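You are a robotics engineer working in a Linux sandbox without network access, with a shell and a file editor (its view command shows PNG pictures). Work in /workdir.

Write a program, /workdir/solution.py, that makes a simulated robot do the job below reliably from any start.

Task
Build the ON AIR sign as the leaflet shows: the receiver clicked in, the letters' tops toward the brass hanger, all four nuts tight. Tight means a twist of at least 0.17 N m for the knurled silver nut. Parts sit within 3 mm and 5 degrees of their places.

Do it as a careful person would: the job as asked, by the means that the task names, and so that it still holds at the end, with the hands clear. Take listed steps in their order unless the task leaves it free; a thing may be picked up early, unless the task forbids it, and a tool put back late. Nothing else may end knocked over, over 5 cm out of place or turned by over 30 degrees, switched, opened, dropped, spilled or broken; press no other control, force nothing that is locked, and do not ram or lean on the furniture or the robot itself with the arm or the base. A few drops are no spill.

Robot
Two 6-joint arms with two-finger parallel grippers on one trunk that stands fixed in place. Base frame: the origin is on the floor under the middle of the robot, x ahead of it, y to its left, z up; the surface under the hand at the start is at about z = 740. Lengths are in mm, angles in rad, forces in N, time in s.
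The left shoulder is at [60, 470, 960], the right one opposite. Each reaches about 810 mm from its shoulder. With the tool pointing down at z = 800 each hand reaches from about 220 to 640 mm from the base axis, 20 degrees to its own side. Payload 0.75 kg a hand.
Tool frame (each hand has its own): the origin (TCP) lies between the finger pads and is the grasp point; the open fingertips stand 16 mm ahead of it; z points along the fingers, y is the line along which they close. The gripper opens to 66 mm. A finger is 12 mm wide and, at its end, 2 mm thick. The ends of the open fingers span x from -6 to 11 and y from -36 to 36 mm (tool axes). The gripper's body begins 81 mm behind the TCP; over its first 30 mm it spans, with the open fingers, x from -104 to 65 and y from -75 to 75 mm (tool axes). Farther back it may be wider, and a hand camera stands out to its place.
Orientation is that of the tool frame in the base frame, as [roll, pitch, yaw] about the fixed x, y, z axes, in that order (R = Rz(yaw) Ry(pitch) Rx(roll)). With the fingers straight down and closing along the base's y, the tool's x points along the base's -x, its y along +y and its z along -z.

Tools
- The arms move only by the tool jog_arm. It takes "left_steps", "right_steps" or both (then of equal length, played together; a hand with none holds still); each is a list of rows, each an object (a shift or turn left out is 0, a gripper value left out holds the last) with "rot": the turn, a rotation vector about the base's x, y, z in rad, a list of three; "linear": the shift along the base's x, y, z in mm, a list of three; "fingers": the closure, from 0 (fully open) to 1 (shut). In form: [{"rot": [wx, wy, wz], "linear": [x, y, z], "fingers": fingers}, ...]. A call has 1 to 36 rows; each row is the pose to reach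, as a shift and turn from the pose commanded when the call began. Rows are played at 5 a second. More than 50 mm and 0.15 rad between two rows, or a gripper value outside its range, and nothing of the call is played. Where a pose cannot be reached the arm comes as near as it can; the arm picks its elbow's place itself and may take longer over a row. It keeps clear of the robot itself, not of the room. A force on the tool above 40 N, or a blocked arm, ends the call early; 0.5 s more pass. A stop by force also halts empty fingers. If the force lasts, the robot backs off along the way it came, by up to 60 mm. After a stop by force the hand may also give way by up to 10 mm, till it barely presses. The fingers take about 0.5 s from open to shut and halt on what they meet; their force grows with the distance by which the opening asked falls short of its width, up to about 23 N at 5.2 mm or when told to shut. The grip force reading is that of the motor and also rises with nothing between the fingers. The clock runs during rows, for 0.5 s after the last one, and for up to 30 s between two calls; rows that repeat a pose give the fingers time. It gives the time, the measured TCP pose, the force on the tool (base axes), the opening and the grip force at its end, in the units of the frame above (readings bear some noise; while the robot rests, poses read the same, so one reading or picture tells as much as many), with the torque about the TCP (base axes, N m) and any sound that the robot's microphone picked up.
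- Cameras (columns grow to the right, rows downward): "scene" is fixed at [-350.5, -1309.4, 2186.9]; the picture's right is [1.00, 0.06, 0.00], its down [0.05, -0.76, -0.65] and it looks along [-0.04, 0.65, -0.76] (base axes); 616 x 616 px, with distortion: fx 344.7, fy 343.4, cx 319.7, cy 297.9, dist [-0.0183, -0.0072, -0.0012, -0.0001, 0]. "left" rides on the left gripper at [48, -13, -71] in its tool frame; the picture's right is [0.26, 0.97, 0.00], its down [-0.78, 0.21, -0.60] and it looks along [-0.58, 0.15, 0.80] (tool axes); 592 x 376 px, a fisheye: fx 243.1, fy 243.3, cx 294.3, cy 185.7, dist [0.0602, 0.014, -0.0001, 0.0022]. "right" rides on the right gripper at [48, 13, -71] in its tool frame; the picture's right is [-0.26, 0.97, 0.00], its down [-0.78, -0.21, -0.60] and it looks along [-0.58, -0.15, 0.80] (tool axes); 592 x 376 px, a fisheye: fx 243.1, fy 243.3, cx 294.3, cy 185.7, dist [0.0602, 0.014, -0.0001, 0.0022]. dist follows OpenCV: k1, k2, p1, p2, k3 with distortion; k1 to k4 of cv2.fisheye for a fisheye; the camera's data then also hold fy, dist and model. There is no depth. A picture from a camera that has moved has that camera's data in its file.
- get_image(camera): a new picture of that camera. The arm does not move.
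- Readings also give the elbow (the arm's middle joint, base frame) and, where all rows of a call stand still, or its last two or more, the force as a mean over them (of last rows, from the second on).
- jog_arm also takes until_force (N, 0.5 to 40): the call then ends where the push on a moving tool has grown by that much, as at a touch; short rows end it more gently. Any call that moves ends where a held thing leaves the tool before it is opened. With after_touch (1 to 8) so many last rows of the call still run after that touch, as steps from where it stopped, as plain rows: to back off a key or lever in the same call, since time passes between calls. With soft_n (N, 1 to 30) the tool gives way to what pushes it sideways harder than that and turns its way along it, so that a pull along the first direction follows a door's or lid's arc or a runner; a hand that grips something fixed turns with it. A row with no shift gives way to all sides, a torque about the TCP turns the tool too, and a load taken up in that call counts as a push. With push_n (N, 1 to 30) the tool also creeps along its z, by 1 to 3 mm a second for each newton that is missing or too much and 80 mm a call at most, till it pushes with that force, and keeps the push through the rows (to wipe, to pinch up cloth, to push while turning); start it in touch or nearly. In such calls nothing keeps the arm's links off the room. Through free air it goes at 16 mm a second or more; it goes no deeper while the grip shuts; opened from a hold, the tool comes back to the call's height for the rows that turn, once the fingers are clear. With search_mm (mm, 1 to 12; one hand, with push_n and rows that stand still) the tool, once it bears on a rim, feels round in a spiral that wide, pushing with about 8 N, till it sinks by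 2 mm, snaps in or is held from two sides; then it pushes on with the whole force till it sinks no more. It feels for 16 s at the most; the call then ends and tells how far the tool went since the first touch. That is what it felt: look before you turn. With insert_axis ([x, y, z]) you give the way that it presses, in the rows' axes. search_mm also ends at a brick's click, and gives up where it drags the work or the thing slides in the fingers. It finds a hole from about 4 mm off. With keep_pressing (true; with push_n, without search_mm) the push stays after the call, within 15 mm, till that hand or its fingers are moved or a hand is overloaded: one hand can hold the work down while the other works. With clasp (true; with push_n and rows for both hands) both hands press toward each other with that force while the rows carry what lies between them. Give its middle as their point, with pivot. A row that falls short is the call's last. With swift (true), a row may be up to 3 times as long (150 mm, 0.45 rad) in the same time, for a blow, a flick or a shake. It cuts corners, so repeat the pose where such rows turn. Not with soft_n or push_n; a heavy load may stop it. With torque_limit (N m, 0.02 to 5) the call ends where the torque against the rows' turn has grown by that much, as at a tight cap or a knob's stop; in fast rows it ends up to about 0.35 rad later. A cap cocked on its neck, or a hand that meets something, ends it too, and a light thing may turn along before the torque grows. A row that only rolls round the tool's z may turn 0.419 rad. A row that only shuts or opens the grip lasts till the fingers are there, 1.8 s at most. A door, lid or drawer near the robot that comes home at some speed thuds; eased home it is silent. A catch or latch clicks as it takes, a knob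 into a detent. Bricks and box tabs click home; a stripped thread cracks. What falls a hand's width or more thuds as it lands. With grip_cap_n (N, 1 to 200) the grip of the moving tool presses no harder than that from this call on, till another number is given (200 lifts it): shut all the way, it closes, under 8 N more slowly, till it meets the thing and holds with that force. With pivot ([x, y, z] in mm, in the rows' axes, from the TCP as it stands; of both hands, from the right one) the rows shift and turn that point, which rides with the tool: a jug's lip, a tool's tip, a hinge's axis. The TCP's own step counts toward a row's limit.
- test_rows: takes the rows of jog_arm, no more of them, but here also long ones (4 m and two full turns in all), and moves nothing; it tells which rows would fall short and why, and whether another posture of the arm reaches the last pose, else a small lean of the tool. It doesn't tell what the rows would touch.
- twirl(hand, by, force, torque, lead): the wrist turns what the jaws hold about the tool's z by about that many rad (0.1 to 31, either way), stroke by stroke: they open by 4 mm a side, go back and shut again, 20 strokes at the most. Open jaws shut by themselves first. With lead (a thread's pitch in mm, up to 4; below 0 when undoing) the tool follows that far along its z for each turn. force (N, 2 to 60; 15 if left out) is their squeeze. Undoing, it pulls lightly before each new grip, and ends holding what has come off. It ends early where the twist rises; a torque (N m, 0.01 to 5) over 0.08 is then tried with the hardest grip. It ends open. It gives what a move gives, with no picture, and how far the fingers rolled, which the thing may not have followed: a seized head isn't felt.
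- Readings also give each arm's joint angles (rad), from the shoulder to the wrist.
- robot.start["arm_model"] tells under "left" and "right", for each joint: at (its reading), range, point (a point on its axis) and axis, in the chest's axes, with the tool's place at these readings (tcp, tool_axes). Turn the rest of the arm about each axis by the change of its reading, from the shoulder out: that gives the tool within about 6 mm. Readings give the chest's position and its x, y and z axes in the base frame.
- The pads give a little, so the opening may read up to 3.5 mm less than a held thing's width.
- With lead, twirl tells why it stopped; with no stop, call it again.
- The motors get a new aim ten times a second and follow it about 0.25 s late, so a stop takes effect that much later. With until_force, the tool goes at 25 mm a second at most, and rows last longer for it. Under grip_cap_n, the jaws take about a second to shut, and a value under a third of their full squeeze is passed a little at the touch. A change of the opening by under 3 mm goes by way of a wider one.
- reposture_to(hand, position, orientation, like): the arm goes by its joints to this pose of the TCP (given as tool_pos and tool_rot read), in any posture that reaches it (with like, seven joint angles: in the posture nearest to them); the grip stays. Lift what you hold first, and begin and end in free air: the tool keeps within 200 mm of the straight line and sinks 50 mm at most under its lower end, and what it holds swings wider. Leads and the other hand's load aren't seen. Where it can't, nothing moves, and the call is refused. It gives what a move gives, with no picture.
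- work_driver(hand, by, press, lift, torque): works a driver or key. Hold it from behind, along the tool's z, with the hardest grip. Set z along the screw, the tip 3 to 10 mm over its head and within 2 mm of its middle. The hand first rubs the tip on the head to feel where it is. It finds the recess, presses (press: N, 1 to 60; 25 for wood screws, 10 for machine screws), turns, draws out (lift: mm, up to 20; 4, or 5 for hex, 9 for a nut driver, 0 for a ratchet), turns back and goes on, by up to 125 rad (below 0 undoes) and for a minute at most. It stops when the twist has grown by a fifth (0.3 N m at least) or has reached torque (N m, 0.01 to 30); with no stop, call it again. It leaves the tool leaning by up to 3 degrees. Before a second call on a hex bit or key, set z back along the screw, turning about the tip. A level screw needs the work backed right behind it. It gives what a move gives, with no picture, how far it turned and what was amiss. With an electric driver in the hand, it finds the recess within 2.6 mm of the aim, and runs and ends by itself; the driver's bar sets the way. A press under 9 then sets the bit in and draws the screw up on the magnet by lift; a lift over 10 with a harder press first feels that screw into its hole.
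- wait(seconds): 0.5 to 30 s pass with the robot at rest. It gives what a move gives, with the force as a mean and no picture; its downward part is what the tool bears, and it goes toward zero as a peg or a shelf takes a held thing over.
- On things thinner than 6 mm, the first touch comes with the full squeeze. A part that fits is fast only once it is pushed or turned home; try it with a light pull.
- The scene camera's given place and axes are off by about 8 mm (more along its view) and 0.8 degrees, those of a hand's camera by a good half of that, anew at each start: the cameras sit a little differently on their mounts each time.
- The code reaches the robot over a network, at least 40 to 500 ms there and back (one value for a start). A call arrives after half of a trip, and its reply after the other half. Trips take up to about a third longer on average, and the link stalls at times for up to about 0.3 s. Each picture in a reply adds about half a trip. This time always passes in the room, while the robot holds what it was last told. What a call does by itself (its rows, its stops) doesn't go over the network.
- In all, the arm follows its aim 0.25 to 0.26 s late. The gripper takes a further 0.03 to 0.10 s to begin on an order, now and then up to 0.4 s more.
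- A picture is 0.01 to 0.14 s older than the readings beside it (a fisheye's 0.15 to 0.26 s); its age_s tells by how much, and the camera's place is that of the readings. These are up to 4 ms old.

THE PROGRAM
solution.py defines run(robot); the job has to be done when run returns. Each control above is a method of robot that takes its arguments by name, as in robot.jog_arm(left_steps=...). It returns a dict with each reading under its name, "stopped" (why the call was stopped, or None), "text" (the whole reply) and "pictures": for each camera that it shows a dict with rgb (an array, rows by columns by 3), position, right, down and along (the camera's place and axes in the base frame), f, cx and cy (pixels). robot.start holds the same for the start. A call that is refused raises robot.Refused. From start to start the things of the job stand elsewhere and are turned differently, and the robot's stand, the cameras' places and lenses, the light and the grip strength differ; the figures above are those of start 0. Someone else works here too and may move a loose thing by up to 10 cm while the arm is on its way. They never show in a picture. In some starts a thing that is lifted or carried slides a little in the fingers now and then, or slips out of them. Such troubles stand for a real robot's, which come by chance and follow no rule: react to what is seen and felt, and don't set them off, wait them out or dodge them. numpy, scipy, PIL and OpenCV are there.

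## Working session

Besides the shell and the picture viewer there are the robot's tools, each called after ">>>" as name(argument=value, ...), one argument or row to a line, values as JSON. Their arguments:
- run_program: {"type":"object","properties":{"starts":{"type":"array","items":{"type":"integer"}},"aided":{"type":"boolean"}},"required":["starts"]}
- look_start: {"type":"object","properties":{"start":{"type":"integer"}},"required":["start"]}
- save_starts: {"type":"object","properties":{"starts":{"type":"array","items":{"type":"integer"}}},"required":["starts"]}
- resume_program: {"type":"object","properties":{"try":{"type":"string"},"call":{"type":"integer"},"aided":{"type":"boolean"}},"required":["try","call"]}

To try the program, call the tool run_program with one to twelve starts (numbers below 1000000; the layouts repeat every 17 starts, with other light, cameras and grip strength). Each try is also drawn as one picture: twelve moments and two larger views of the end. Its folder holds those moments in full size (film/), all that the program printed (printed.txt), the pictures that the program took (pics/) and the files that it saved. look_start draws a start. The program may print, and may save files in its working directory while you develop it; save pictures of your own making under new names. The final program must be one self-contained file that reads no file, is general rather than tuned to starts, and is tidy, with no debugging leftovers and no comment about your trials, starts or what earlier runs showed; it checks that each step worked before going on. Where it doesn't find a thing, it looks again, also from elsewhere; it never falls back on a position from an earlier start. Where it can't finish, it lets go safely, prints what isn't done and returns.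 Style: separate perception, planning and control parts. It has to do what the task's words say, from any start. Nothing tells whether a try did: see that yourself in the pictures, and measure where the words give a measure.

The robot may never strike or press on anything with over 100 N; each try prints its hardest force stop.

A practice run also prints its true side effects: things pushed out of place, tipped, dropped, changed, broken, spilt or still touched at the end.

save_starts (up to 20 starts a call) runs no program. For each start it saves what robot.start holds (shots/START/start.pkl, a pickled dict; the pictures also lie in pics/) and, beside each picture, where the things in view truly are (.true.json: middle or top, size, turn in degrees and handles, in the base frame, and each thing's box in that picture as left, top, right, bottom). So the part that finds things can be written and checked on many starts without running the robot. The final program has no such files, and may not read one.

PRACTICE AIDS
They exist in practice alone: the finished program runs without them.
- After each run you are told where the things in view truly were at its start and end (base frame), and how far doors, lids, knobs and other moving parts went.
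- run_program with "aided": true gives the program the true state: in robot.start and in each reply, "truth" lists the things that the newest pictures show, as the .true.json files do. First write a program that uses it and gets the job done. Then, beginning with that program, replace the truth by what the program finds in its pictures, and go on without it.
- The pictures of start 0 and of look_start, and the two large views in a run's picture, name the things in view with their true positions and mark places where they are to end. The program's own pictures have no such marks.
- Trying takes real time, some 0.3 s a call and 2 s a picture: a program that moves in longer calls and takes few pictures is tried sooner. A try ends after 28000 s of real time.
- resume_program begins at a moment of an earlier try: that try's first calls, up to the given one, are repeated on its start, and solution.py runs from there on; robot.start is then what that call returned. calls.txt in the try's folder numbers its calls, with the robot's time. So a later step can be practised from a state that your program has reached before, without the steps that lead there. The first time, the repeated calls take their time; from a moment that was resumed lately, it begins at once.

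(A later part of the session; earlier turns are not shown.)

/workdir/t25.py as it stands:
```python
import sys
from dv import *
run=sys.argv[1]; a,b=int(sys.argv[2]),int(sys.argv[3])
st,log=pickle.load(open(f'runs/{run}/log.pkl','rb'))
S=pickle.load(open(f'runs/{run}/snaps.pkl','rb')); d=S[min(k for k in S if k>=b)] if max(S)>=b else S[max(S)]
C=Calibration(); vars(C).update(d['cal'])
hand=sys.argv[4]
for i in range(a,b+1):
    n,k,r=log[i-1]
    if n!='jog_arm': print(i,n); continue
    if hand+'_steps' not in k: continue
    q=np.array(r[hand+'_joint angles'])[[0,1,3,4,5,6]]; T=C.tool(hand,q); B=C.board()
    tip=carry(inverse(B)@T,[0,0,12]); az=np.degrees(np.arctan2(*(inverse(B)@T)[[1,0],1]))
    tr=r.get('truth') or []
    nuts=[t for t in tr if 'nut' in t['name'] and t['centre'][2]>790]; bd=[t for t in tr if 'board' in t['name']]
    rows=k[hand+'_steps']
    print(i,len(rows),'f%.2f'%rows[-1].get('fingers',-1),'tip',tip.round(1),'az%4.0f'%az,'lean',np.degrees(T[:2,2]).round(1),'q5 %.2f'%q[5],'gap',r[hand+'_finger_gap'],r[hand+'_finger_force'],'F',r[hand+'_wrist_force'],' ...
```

```bash
cd /workdir && python t25.py 013_start120 893 932 right | cut -c1-190 | grep -v get_image; python t25.py 013_start135 893 915 left | cut -c1-190 | grep -v get_image
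```

```text
893 3 f0.53 tip [-79.5 -63.7  65.8] az-131 lean [-0.2 -0.1] q5 2.93 gap 30.9 0.0 F [1.8, 2.2, -3.3] Mz 0.04 [([297.0, -115.0, 809.0], 96.0)] [([336.0, -27.0], 95.0)] 
894 2 f-1.00 tip [-78.5 -64.8  65.8] az-131 lean [0.1 0.2] q5 2.93 gap 30.9 0.0 F [2.4, 3.7, -1.8] Mz 0.08 [([297.0, -115.0, 809.0], 96.0)] [([336.0, -27.0], 95.0)] 
895 2 f-1.00 tip [-79.2 -64.   65.8] az-131 lean [-0.1 -0. ] q5 2.93 gap 30.9 0.1 F [-2.9, -3.0, -0.5] Mz 0.08 [([297.0, -115.0, 809.0], 96.0)] [([336.0, -27.0], 95.0)] 
896 2 f-1.00 tip [-79.1 -64.8  65.8] az-131 lean [0.1 0. ] q5 2.94 gap 30.9 0.1 F [-2.7, -2.6, 1.3] Mz 0.08 [([297.0, -115.0, 809.0], 96.0)] [([336.0, -27.0], 95.0)] 
897 2 f-1.00 tip [-78.4 -65.6  65.8] az-131 lean [0.3 0.2] q5 2.94 gap 30.9 0.1 F [1.7, 2.1, 1.7] Mz 0.02 [([297.0, -115.0, 809.0], 96.0)] [([336.0, -27.0], 95.0)] 
898 2 f-1.00 tip [-78.5 -65.5  64.9] az-131 lean [0.3 0.2] q5 2.94 gap 30.9 0.1 F [0.9, 1.1, 3.1] Mz 0.08 [([297.0, -115.0, 809.0], 96.0)] [([336.0, -27.0], 95.0)] 
899 2 f-1.00 tip [-79.2 -64.   62.3] az-131 lean [-0.1 -0. ] q5 2.94 gap 30.9 0.2 F [-1.0, -0.2, 1.8] Mz -0.06 [([297.0, -115.0, 809.0], 96.0)] [([336.0, -27.0], 95.0)] 
900 17 f0.53 tip [-79.  -64.3  59.6] az-155 lean [-0.3 -0.3] q5 -2.94 gap 30.9 0.0 F [2.3, 3.0, 2.0] Mz -0.08 [([297.0, -115.0, 809.0], 97.0)] [([336.0, -27.0], 95.0)] 
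901 17 f1.00 tip [-80.  -64.6  58. ] az-131 lean [-0.4 -0.4] q5 2.93 gap 23.4 32.8 F [-0.8, -0.9, -0.4] Mz 0.1 [([298.0, -116.0, 809.0], 97.0)] [([337.0, -27.0], 95.0)] 
902 3 f0.53 tip [-82.6 -66.9  58. ] az-132 lean [-0.5 -0.3] q5 2.94 gap 31.4 0.0 F [1.6, 0.9, 0.8] Mz 0.05 [([298.0, -115.0, 809.0], 97.0)] [([337.0, -27.0], 95.0)] 
903 2 f-1.00 tip [-82.9 -66.6  58. ] az-132 lean [-0.5 -0.4] q5 2.94 gap 31.4 0.0 F [1.1, 1.1, -0.2] Mz 0.03 [([298.0, -115.0, 809.0], 97.0)] [([337.0, -27.0], 95.0)] 
904 2 f-1.00 tip [-82.2 -66.2  57.5] az-132 lean [-0.4 -0.4] q5 2.94 gap 31.4 0.1 F [6.3, 5.0, -2.6] Mz 0.05 [([298.0, -115.0, 809.0], 97.0)] [([337.0, -27.0], 95.0)] 
905 2 f-1.00 tip [-82.8 -65.4  58.5] az-132 lean [-0.6 -0.5] q5 2.94 gap 31.4 0.0 F [2.8, 1.8, -3.5] Mz 0.06 [([298.0, -115.0, 809.0], 97.0)] [([337.0, -27.0], 95.0)] 
906 2 f-1.00 tip [-83.2 -65.5  58.5] az-132 lean [-0.5 -0.7] q5 2.94 gap 31.4 0.1 F [6.2, 4.7, -3.9] Mz 0.06 [([298.0, -115.0, 809.0], 97.0)] [([337.0, -27.0], 95.0)] 
907 2 f-1.00 tip [-81.2 -67.9  63.7] az-132 lean [0.2 0.1] q5 2.94 gap 31.4 0.5 F [9.5, 8.2, -3.5] Mz 0.04 [([298.0, -115.0, 809.0], 97.0)] [([337.0, -27.0], 95.0)] 
908 17 f0.53 tip [-79.  -66.4  65.3] az-154 lean [0.2 0.1] q5 -2.94 gap 31.4 0.0 F [7.1, 8.2, -2.2] Mz -0.1 [([299.0, -116.0, 809.0], 97.0)] [([337.0, -27.0], 96.0)] 
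909 11 f1.00 tip [-87.1 -73.1  66.4] az 154 lean [ 0.6 -0.3] q5 -2.06 gap 0.0 23.7 F [1.3, 0.7, -0.3] Mz -0.11 [([294.0, -114.0, 809.0], 96.0)] [([334.0, -26.0], 95.0)] stopped in row 5 (rig
910 3 f0.88 tip [-87.1 -73.1  66.4] az 155 lean [ 0.6 -0.3] q5 -2.07 gap 8.0 0.0 F [-1.7, -0.2, -1.2] Mz -0.13 [([294.0, -114.0, 809.0], 96.0)] [([334.0, -26.0], 95.0)] 
911 5 f-1.00 tip [-88.4 -72.6  82. ] az 155 lean [ 0.3 -0.5] q5 -2.08 gap 8.0 0.1 F [0.1, -0.1, -0.9] Mz -0.06 [([294.0, -114.0, 809.0], 96.0)] [([334.0, -26.0], 95.0)] 
912 23 f0.00 tip [-17.8  11.  149.4] az  52 lean [0.2 0.4] q5 -0.08 gap 65.9 0.1 F [4.3, 6.3, 1.9] Mz 0.02 [([294.0, -114.0, 809.0], 96.0)] [([334.0, -26.0], 95.0)] 
914 12 f0.00 tip [-83.6 -58.  102.9] az  15 lean [-0.3 -0.2] q5 0.38 gap 65.9 0.2 F [0.8, 2.1, -0.9] Mz -0.08 [([294.0, -114.0, 809.0], 96.0)] [([334.0, -26.0], 95.0)] 
916 9 f0.48 tip [-85.2 -57.8  77.7] az  15 lean [-0.5 -0.2] q5 0.38 gap 34.0 0.0 F [-4.7, -4.3, -1.5] Mz -0.01 [([294.0, -114.0, 809.0], 96.0)] [([334.0, -26.0], 95.0)] 
918 5 f-1.00 tip [-80.5 -62.7  75.7] az  15 lean [-0.2  0.3] q5 0.38 gap 34.0 0.1 F [4.6, 5.3, -0.4] Mz -0.04 [([294.0, -114.0, 809.0], 96.0)] [([334.0, -26.0], 95.0)] 
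919 8 f-1.00 tip [-83.7 -58.9  59.8] az  15 lean [-1.5 -1.1] q5 0.38 gap 34.0 0.1 F [0.5, 0.8, -1.3] Mz -0.04 [([294.0, -114.0, 809.0], 96.0)] [([334.0, -26.0], 95.0)] 
920 3 f1.00 tip [-82.4 -58.3  59.8] az  15 lean [-1.5 -1. ] q5 0.38 gap 23.9 32.5 F [2.1, 3.2, 0.4] Mz -0.03 [([294.0, -114.0, 809.0], 96.0)] [([334.0, -26.0], 95.0)] 
921 3 f0.53 tip [-82.5 -60.3  59.7] az  15 lean [-1.2 -0.8] q5 0.38 gap 30.9 0.2 F [3.3, 2.8, -2.0] Mz -0.01 [([294.0, -114.0, 809.0], 96.0)] [([334.0, -26.0], 95.0)] 
922 2 f-1.00 tip [-83.4 -59.2  59.8] az  15 lean [-1.4 -1.1] q5 0.38 gap 30.9 0.0 F [0.1, 0.1, -2.3] Mz 0.03 [([294.0, -114.0, 809.0], 96.0)] [([334.0, -26.0], 95.0)] 
923 2 f-1.00 tip [-83.4 -59.2  59.8] az  15 lean [-1.4 -1.1] q5 0.38 gap 30.9 0.0 F [2.6, 3.6, -3.9] Mz -0.01 [([294.0, -114.0, 809.0], 96.0)] [([334.0, -26.0], 95.0)] 
924 2 f-1.00 tip [-83.9 -59.8  60.3] az  15 lean [-1.2 -1.2] q5 0.38 gap 30.9 0.2 F [3.8, 3.9, -3.6] Mz 0.04 [([294.0, -114.0, 809.0], 96.0)] [([334.0, -26.0], 95.0)] 
925 2 f-1.00 tip [-82.5 -61.5  65.9] az  15 lean [-0.7 -0.6] q5 0.38 gap 30.9 0.0 F [6.6, 7.4, -3.6] Mz -0.03 [([294.0, -114.0, 809.0], 96.0)] [([334.0, -26.0], 95.0)] 
926 2 f-1.00 tip [-83.  -60.3  65.4] az  15 lean [-1.  -0.7] q5 0.38 gap 30.9 0.1 F [2.9, 2.0, -2.4] Mz -0.03 [([294.0, -114.0, 809.0], 96.0)] [([334.0, -26.0], 95.0)] 
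927 2 f-1.00 tip [-82.6 -60.2  65.4] az  15 lean [-1.  -0.6] q5 0.38 gap 30.9 0.1 F [-1.8, -1.2, -0.3] Mz -0.01 [([294.0, -114.0, 809.0], 96.0)] [([334.0, -26.0], 95.0)] 
928 2 f-1.00 tip [-82.3 -60.5  65.4] az  15 lean [-0.9 -0.5] q5 0.38 gap 30.9 0.1 F [-3.8, -3.9, -0.3] Mz 0.0 [([294.0, -114.0, 809.0], 96.0)] [([334.0, -26.0], 95.0)] 
929 11 f0.53 tip [-82.8 -61.2  67.3] az-155 lean [-0.9 -0.8] q5 -2.94 gap 30.9 0.0 F [-2.1, -3.4, 1.0] Mz -0.11 [([294.0, -114.0, 809.0], 96.0)] [([334.0, -26.0], 95.0)] 
930 9 f1.00 tip [-79.4 -61.4  68.4] az  61 lean [-0.8 -0.2] q5 -0.42 gap 0.0 26.0 F [-0.4, -0.2, 1.7] Mz 0.04 [([294.0, -114.0, 809.0], 96.0)] [([334.0, -27.0], 95.0)] 
931 3 f0.88 tip [-79.2 -60.9  67.9] az  60 lean [-0.8 -0.2] q5 -0.41 gap 7.8 0.0 F [3.0, 2.5, 2.7] Mz 0.07 [([294.0, -114.0, 809.0], 96.0)] [([334.0, -27.0], 95.0)] 
932 5 f-1.00 tip [-80.4 -59.7  81.7] az  60 lean [-1.  -0.2] q5 -0.41 gap 8.0 0.1 F [2.4, 1.3, -0.8] Mz 0.04 [([294.0, -114.0, 809.0], 96.0)] [([334.0, -27.0], 95.0)] 
893 2 f-1.00 tip [ 82.3 -51.1  63.2] az 140 lean [-0.1  0.3] q5 -2.95 gap 31.4 0.1 F [7.5, -7.2, -3.1] Mz 0.0 [([422.0, -77.0, 809.0], 69.0)] [([343.0, 0.0], 95.0)] 
894 17 f0.53 tip [ 82.3 -50.6  63.8] az 118 lean [-0.2  0.2] q5 2.94 gap 31.4 0.0 F [4.2, -3.7, -3.2] Mz -0.1 [([422.0, -77.0, 809.0], 69.0)] [([343.0, 0.0], 95.0)] 
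895 17 f1.00 tip [ 82.8 -49.2  63.4] az 141 lean [-0.3  0.2] q5 -2.93 gap 23.7 32.7 F [0.8, 0.1, -0.9] Mz 0.1 [([422.0, -77.0, 809.0], 69.0)] [([343.0, 0.0], 95.0)] 
896 3 f0.53 tip [ 83.7 -48.4  64.4] az 141 lean [-0.5  0.4] q5 -2.94 gap 30.3 0.1 F [-1.2, 1.1, -3.6] Mz 0.05 [([421.0, -76.0, 809.0], 69.0)] [([343.0, 0.0], 96.0)] 
897 17 f0.53 tip [ 83.  -49.3  65. ] az 117 lean [-0.3  0.3] q5 2.94 gap 30.3 0.1 F [-1.3, 1.5, -1.8] Mz -0.02 [([421.0, -76.0, 809.0], 69.0)] [([343.0, 0.0], 96.0)] 
898 17 f1.00 tip [ 83.2 -48.9  65. ] az 142 lean [-0.4  0.3] q5 -2.92 gap 23.3 32.8 F [-4.1, 3.3, 0.0] Mz 0.02 [([421.0, -76.0, 809.0], 69.0)] [([343.0, 1.0], 96.0)] 
899 3 f0.53 tip [ 82.6 -49.4  65. ] az 141 lean [-0.2  0.2] q5 -2.93 gap 31.4 0.1 F [4.7, -5.1, 0.4] Mz -0.04 [([421.0, -76.0, 809.0], 69.0)] [([342.0, 1.0], 96.0)] 
900 2 f-1.00 tip [ 83.5 -48.6  65. ] az 141 lean [-0.5  0.4] q5 -2.93 gap 31.4 0.1 F [-5.1, 4.2, -1.7] Mz 0.09 [([421.0, -76.0, 809.0], 69.0)] [([342.0, 1.0], 96.0)] 
901 2 f-1.00 tip [ 82.6 -49.4  65. ] az 141 lean [-0.2  0.2] q5 -2.93 gap 31.4 0.1 F [0.3, -0.9, 0.0] Mz 0.07 [([421.0, -76.0, 809.0], 69.0)] [([342.0, 1.0], 96.0)] 
902 2 f-1.00 tip [ 81.8 -50.1  65. ] az 141 lean [-0. -0.] q5 -2.93 gap 31.4 0.0 F [3.4, -3.2, -0.2] Mz 0.1 [([421.0, -76.0, 809.0], 69.0)] [([342.0, 1.0], 96.0)] 
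903 2 f-1.00 tip [ 82.4 -49.6  65. ] az 141 lean [-0.2  0.1] q5 -2.93 gap 31.4 0.1 F [-3.0, 2.5, 1.0] Mz -0.01 [([421.0, -76.0, 809.0], 69.0)] [([342.0, 1.0], 96.0)] 
904 2 f-1.00 tip [ 82.1 -49.8  65. ] az 141 lean [-0.1  0. ] q5 -2.93 gap 31.4 0.0 F [-1.1, 1.0, 1.2] Mz 0.03 [([421.0, -76.0, 809.0], 69.0)] [([342.0, 1.0], 96.0)] 
905 2 f-1.00 tip [ 83.4 -48.9  62.9] az 141 lean [-0.4  0.5] q5 -2.93 gap 31.4 0.0 F [-6.1, 6.0, 1.8] Mz -0.01 [([421.0, -76.0, 809.0], 69.0)] [([342.0, 1.0], 96.0)] 
906 17 f0.53 tip [ 82.2 -50.   62.1] az 117 lean [-0.2  0.3] q5 2.93 gap 31.4 0.0 F [1.4, -2.1, 0.9] Mz -0.13 [([421.0, -76.0, 809.0], 69.0)] [([342.0, 1.0], 96.0)] 
907 17 f1.00 tip [ 83.1 -49.9  61.1] az 142 lean [-0.4  0.4] q5 -2.92 gap 23.3 33.2 F [-0.3, 0.5, 0.9] Mz 0.07 [([421.0, -75.0, 809.0], 69.0)] [([343.0, 2.0], 96.0)] 
908 3 f0.53 tip [ 83.9 -49.2  61.1] az 141 lean [-0.6  0.6] q5 -2.94 gap 31.4 0.2 F [-2.7, 4.1, 0.4] Mz 0.09 [([421.0, -75.0, 809.0], 69.0)] [([343.0, 2.0], 96.0)] 
909 2 f-1.00 tip [ 83.6 -49.5  61.1] az 141 lean [-0.5  0.5] q5 -2.94 gap 31.4 0.0 F [-0.1, -1.1, -1.6] Mz 0.03 [([421.0, -75.0, 809.0], 69.0)] [([343.0, 2.0], 96.0)] 
910 2 f-1.00 tip [ 82.8 -50.2  61.1] az 141 lean [-0.3  0.3] q5 -2.94 gap 31.4 0.0 F [4.8, -5.7, -1.1] Mz -0.01 [([421.0, -75.0, 809.0], 69.0)] [([343.0, 2.0], 96.0)] 
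911 2 f-1.00 tip [ 84.2 -48.9  61.1] az 141 lean [-0.7  0.7] q5 -2.94 gap 31.4 0.1 F [1.7, -1.6, -3.5] Mz -0.03 [([421.0, -75.0, 809.0], 69.0)] [([343.0, 2.0], 96.0)] 
912 2 f-1.00 tip [ 83.2 -49.8  62.7] az 141 lean [-0.4  0.4] q5 -2.94 gap 31.4 0.0 F [4.2, -4.6, -3.2] Mz -0.04 [([421.0, -75.0, 809.0], 69.0)] [([343.0, 2.0], 96.0)] 
913 17 f0.53 tip [ 83.2 -51.2  64.7] az 118 lean [-0.2  0.2] q5 2.94 gap 31.4 0.1 F [4.6, -6.2, -3.0] Mz -0.08 [([421.0, -75.0, 809.0], 69.0)] [([343.0, 2.0], 96.0)] 
914 17 f1.00 tip [ 79.  -43.1  65.8] az  -1 lean [-0.8  0.3] q5 0.88 gap 0.0 23.2 F [-0.4, 1.2, 0.0] Mz -0.06 [([423.0, -77.0, 809.0], 66.0)] [([348.0, 4.0], 92.0)] stopped in row 9 (left ha
915 3 f0.88 tip [ 78.2 -42.1  65.8] az  -0 lean [-1.   0.1] q5 0.89 gap 8.1 0.0 F [1.5, -1.1, -0.8] Mz -0.11 [([423.0, -77.0, 809.0], 66.0)] [([348.0, 4.0], 92.0)] 
```

```bash
cd /workdir && wc -l src/*.py && ls runs | tail -30 && cat build.sh
```

```text
   163 src/a_geometry.py
    74 src/b_kit.py
   369 src/c_edges.py
    75 src/d_calib.py
    89 src/dev.py
   267 src/e_find.py
   227 src/f_scene.py
   422 src/g_plan.py
   238 src/h_control.py
   212 src/i_handling.py
   313 src/j_job.py
  2449 total
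008_start3
008_start6
009_start2
010_start3
010_start6
011_start102
011_start103
011_start104
011_start105
011_start106
011_start107
011_start108
011_start109
011_start110
011_start111
011_start112
011_start113
012_start3
013_start120
013_start121
013_start123
013_start124
013_start126
013_start127
013_start128
013_start131
013_start132
013_start133
013_start134
013_start135
#!/bin/bash
# ./build.sh [RUN CALL [extra.py]] -> dev build with recorder (optionally with a snapshot for resume_program)
cd /workdir; cat src/[a-z]_*.py src/dev.py > solution.py
if [ -n "$1" ]; then python - "$1" "$2" <<'P'
import pickle,sys,zlib,base64
S=pickle.load(open(f'runs/{sys.argv[1]}/snaps.pkl','rb'))
open('solution.py','a').write('\nRESUME = %r\n'%base64.b64encode(zlib.compress(pickle.dumps(S[int(sys.argv[2])],protocol=4))).decode())
P
fi
[ -n "$3" ] && cat $3 >> solution.py
python -c "import ast;ast.parse(open('solution.py').read())"; python -m pyflakes solution.py 2>/dev/null | grep -v "REC\|BUILDER"; true
```

```bash
cd /workdir && cat src/j_job.py
```

```text
# =====================================================================================
# The job
# =====================================================================================

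class Builder(Handler):
    """Builds the sign in the leaflet's order, one checked step after another."""

    ORDER = [(kind, stud) for kind in ("receiver", "long", "frame", "short", "plate", "nut")
             for stud in (range(4) if kind in ROUND else [None])]
    MOST_STEPS, MOST_SETBACKS = 90, 14
    # Turning a nut: the opening between strokes, and the fingertips' depth under the seated nut's top,
    # where open fingers pass the letters and where they grip firmly.
    NUT_OPENING, SHALLOW, DEEP = 31.0, 3.5, 6.5
    # The turn that a nut runs freely, the least turn that makes it tight, and the twist that it has to withstand.
    FREE_RUN, TIGHT_RUN, TWIST = 35.6, 37.6, 0.18

    def __init__(self, robot):
        super().__init__(robot)
        self.sited, self.searches = False, 0

    # ----- the board

    def slide_board(self, goal):
        grasp, arms = self.planner.board_grasp(goal), self.arms
        if grasp is None:
            raise Trouble("the back board can't be taken hold of")
        hand = grasp.hand
        trace("SLIDE", hand, goal[:3, 3], lean_of(grasp.grip), grasp.width)
        self.travel(hand, raised(self.calibration.board() @ grasp.grip, 40 if self.scene.has("plate") else 80), OPEN)
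        arms.move(hand, raised(self.sight(hand, insist=True) @ grasp.grip, 22), opening=grasp.opening)
        hold = self.sight(hand, insist=True) @ grasp.grip
        arms.move(hand, hold, 8)
        arms.settle(hand, raised(hold, -0.5), Slack(1.5, 1.0, 0.02, 0.03), tries=3)
        board = self.sight(hand)
        self.close_on(grasp, "board")
        held = inverse(arms.tool(hand)) @ board
        try:
            for _ in range(3):
                if norm(step_between(arms.tool(hand) @ held, goal)[:2]) > 6:
                    arms.move(hand, goal @ inverse(held), 7)
        finally:
            self.calibration.set_board(arms.tool(hand) @ held, 6, 0.1)
        self.leave(hand)

    def bring_board(self):
        """Slides the board to where the arms reach all of it, after moving aside what lies in its way."""
        goal = self.planner.site()
        if goal is None:
            raise Trouble("no place was found for the back board")
        sweep = self.planner.sweep(goal)
        for _ in range(12):
            things = self.planner.in_the_way(sweep)
            if not things:
                self.slide_board(goal)
                self.sited = True
                return
            if not any(self.shift(thing, sweep) for thing in things):
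                break
            if self.scene.uncovered:
                self.look_again(self.scene.uncovered.pop())
        raise Trouble("the way for the back board can't be cleared")

    def leave(self, hand, room=8.0):
        """Lets go of the sign and sees where that has got to."""
        self.arms.relax(hand)
        self.withdraw(hand, room)
        self.arms.set_opening(hand, OPEN)
        self.sight(hand, insist=True)

    # ----- fitting

    def depths(self, hand, seat):
        """How deep the load is over its studs or in its socket, at each mouth, and how far it is to the side."""
        load, board = self.load[hand], self.sight(hand)
        off = carry(inverse(board) @ self.arms.tool(hand) @ load.pose, mouths(load.kind)) - carry(seat, mouths(load.kind))
        trace("depths", ENTRY[load.kind] - off[:, 2], "aside", (off @ (seat @ inverse(load.pose))[:3, :3])[:, :2].ravel(), "F", self.arms.reading[hand + "_wrist_force"])
        return ENTRY[load.kind] - off[:, 2], norm(off[:, :2], axis=1).max()

    def aim(self, hand, seat):
        """Brings the load to 3 mm above its studs or socket, on the line that a dip will follow. Gives its height."""
        load, arms = self.load[hand], self.arms
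        mouth = raised(seat, ENTRY[load.kind])
        slack = Slack(0.5, 1.5, 0.012, 0.03 if load.kind in ROUND else 0.01 if load.kind == "receiver" else 0.004)
        for _ in range(4):
            board = self.sight(hand)
            point = carry(load.pose, -HEIGHT[load.kind] * UP)
            goal = pose(-3 * arms.dip_line(hand, point)) @ board @ mouth @ inverse(load.pose)
            if arms.settle(hand, goal, slack, point, tries=3) == 0:
                break
        height = (arms.tool(hand) @ load.pose)[2, 3] - (board @ mouth)[2, 3]
        trace_aim(self, hand, board @ mouth, height, point, _)
        return height

    def introduce(self, hand, seat):
        """Gets the load started on its studs or in its socket; a nut only onto its stud's tip."""
        load, arms = self.load[hand], self.arms
        mouth = raised(seat, ENTRY[load.kind])
        self.travel(hand, self.calibration.board() @ raised(mouth, 20) @ inverse(load.pose))
        for attempt in range(5):
            board = self.sight(hand, insist=True)
            if has_slid(load.kind, load.pose, load.grasp.grip):
                raise Trouble(f"the {NAMES[load.kind]} has slid in the fingers")
            arms.move(hand, board @ raised(mouth, 5) @ inverse(load.pose), 10)
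            arms.dip(hand, self.aim(hand, seat) + 7, carry(load.pose, -HEIGHT[load.kind] * UP))
            depths, aside = self.depths(hand, seat)
            if load.kind == "nut":
                if aside < 1.4 + 0.4 * np.clip(depths[0], 0, 3) and depths[0] > -1.5:
                    return
            else:
                if depths.min() < 2.5:
                    arms.feel_in(hand, 3 + attempt // 2)
                    depths, aside = self.depths(hand, seat)
                if depths.min() > 2.5 and aside < 3:
                    return
            arms.rise(hand, max(depths.max(), 0) + 10, 6)
        raise Trouble(f"the {NAMES[load.kind]} would not go into its place")

    def lower(self, hand, seat):
        load = self.load[hand]
        for _ in range(3):
            self.arms.move(hand, self.calibration.board() @ raised(seat, -1.5) @ inverse(load.pose), 6)
            if self.depths(hand, seat)[0].min() > ENTRY[load.kind] - 4:
                return
        raise Trouble(f"the {NAMES[load.kind]} stuck on its way down")

    def start_nut(self, hand, seat, stud):
        """Turns the held nut onto its stud, and off again unless it runs true."""
        arms, room = self.arms, self.arms.roll_room(hand)[0]
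        bound = arms.spin(hand, room, 0, 0.25, 0.15)
        depths, aside = self.depths(hand, seat)
        ahead, back = arms.roll_room(hand)
        if bound or aside > 2.8 or depths[0] > 5:
            arms.spin(hand, -min(room - ahead + 1, back), 0, 0.25, 0.3)
            raise Trouble("the nut did not take on its stud")
        self.scene.nut_turns[stud] = room - ahead

    def nut_height(self, depth):
        """The tool's height with the fingertips this deep under a seated nut's top."""
        return self.calibration.board()[2, 3] + SEAT["nut"] - depth + FINGERTIP

    def stroke(self, hand, stud, slow):
        """Winds the open fingers back round the nut, grips it and turns it. Tells whether it withstood the twist."""
        arms, turns = self.arms, self.scene.nut_turns
        arms.set_opening(hand, self.NUT_OPENING)
        arms.creep(hand, self.nut_height(self.SHALLOW))
        if arms.spin(hand, -arms.roll_room(hand)[1], self.NUT_OPENING, 0.4, 0.2):
            raise Trouble("the open fingers met something")
        room = arms.roll_room(hand)[0]
        angle, pace = (3.6, 0.11) if slow else (min(room, self.FREE_RUN - turns[stud]), 0.4)
        if slow:
            arms.creep(hand, self.nut_height(self.DEEP))
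        try:
            withstood = arms.spin(hand, angle, 0, pace, self.TWIST)
        finally:
            turns[stud] += room - arms.roll_room(hand)[0]
            trace("stroke", stud, slow, turns[stud], arms.tool(hand)[:3, 3], arms.gap(hand))
        if arms.gap(hand) < RADIUS["nut"] and not (slow and withstood):
            raise Trouble("the fingers slipped off the nut")
        return withstood

    def tighten(self, hand, stud):
        """Runs a nut down, then turns it slowly till it withstands the twist; twice over if that comes early."""
        turns, withstood = self.scene.nut_turns, False
        for _ in range(14):
            again, slow = withstood, withstood or turns[stud] > self.FREE_RUN - 0.4
            withstood = self.stroke(hand, stud, slow)
            if withstood and (again or turns[stud] > self.TIGHT_RUN):
                return
        raise Trouble("the nut would not get tight")

    def click_in(self, hand):
        for force in (14, 19):
            if not self.arms.clicked:
                self.arms.press(hand, force)
        if not self.arms.clicked:
            raise Trouble("the receiver did not click")

    def fasten(self, hand, kind, stud):
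        if kind == "receiver":
            self.click_in(hand)
        elif kind == "nut":
            self.tighten(hand, stud)
        self.scene.fastened.add((kind, stud))
        self.leave(hand, 20.0 if kind == "receiver" else 8.0)
        trace_seated(self, hand, kind, stud)

    def fit(self, thing, grasp, stud=None):
        hand, kind = grasp.hand, thing.kind
        self.take(thing, grasp)
        seat = self.planner.seat_for(hand, self.load[hand], stud)
        if seat is None:
            raise Trouble(f"the place of the {NAMES[kind]} is out of reach")
        trace("FIT", kind, stud, hand, self.planner.distance(hand, carry(self.calibration.board(), seat[:3, 3])))
        self.introduce(hand, seat)
        if kind == "nut":
            self.start_nut(hand, seat, stud)
        elif kind != "receiver":
            self.lower(hand, seat)
        self.load[hand] = None
        self.scene.fitted.add((kind, stud))
        self.fasten(hand, kind, stud)

    def return_to(self, kind, stud):
        """Comes back to a part that is in its place but not yet fast: round a nut, or on top of the receiver."""
        arms = self.arms
        hand, tool = self.planner.reach_for(kind, stud, -self.DEEP if kind == "nut" else 0.0)
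        if tool is None:
            raise Trouble(f"the {NAMES[kind]} is out of reach")
        self.travel(hand, self.calibration.board() @ raised(tool, 45), OPEN)
        arms.move(hand, self.sight(hand, insist=True) @ raised(tool, 18), 10, self.NUT_OPENING + 3 if kind == "nut" else 0)
        point = FINGERTIP * UP
        above = pose(-16 * arms.dip_line(hand, point)) @ self.sight(hand) @ tool
        arms.settle(hand, above, Slack(0.8, 1.5, 0.012, 0.1), point)
        arms.dip(hand, 16, point)
        if kind == "nut":
            arms.creep(hand, self.nut_height(self.DEEP))
            arms.set_opening(hand, 0)
            if arms.gap(hand) < RADIUS["nut"]:
                self.scene.fitted.discard((kind, stud))
                self.scene.unsure.append(arms.tool(hand)[:2, 3])
                raise Trouble("the nut was no longer on its stud")
        self.fasten(hand, kind, stud)

    # ----- the order of things

    def search(self, kind):
        """For want of a thing to take: looks where a panel lay, moves what hinders or hides it, or looks all over."""
        scene = self.scene
        if scene.uncovered:
            return self.look_again(scene.uncovered.pop())
        for part in scene.loose(kind):
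            if any(self.shift(thing, disc_mask(part.xy, 90)) for thing in self.planner.hindrances(part)):
                return
        self.searches += 1
        plate = scene.panels.get("plate")
        if kind == "short" and plate and self.searches % 2 and self.shift(plate, hull_mask(corners(plate.pose, PANEL))):
            return
        take_stock(scene, self.look_over_table(), self.calibration)
        if not scene.loose(kind) and kind not in scene.panels:
            raise Trouble(f"no {NAMES[kind]} was found")

    def fit_panel(self, kind):
        panel = self.scene.panels.get(kind)
        grasp = panel and self.planner.panel_grasp(panel)
        if grasp:
            self.fit(panel, grasp)
        elif panel is None:
            self.search(kind)
        elif not self.shift(panel):
            raise Trouble(f"the {NAMES[kind]} is out of reach")

    def fit_part(self, kind, studs):
        choice = self.planner.next_part(kind, studs)
        if choice is not None:
            self.fit(*choice)
        elif not any(self.shift(part, taker=self.planner.hands_for(kind, studs[0])[0]) for part in self.scene.loose(kind)):
            self.search(kind)

    def undone(self):
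        return [entry for entry in self.ORDER if entry not in self.scene.fastened]

    def advance(self):
        """Takes the next step."""
        if not self.arms.clicked and not self.scene.has("plate"):
            self.scene.fastened.discard(("receiver", None))
        kind = self.undone()[0][0]
        studs = [stud for other, stud in self.undone() if other == kind]
        slack = [stud for stud in studs if self.scene.has(kind, stud)]
        trace("STEP", kind, studs, "t", float(self.arms.reading["t"]))
        if self.scene.bare is None:
            self.survey()
        elif not self.planner.board_in_reach(575 if self.sited else 535):
            self.bring_board()
        elif slack:
            self.return_to(kind, slack[0])
        elif kind in PANELS:
            self.fit_panel(kind)
        else:
            self.fit_part(kind, studs)

    def build(self):
        setbacks, shaken = 0, False
        for _ in range(self.MOST_STEPS):
            if not self.undone() or setbacks == self.MOST_SETBACKS:
                break
            try:
                if shaken:
                    self.recover()
                    shaken = False
                self.advance()
            except Trouble as trouble:
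                print("Setback:", trouble)
                trace("SETBACK", trouble, "t", float(self.arms.reading["t"]))
                setbacks, shaken = setbacks + 1, True

    def stand_clear(self):
        """Lets go of everything and takes the hands away."""
        for _ in range(3):
            try:
                self.free_hands()
                for hand in HANDS:
                    self.park(hand)
                return
            except Trouble as trouble:
                print("Setback:", trouble)


def run(robot):
    builder = Builder(robot)
    builder.build()
    builder.stand_clear()
    left = [NAMES[kind] for kind, _ in builder.undone()]
    print("Not done: " + ", ".join(left) if left else "The sign is built.")
```

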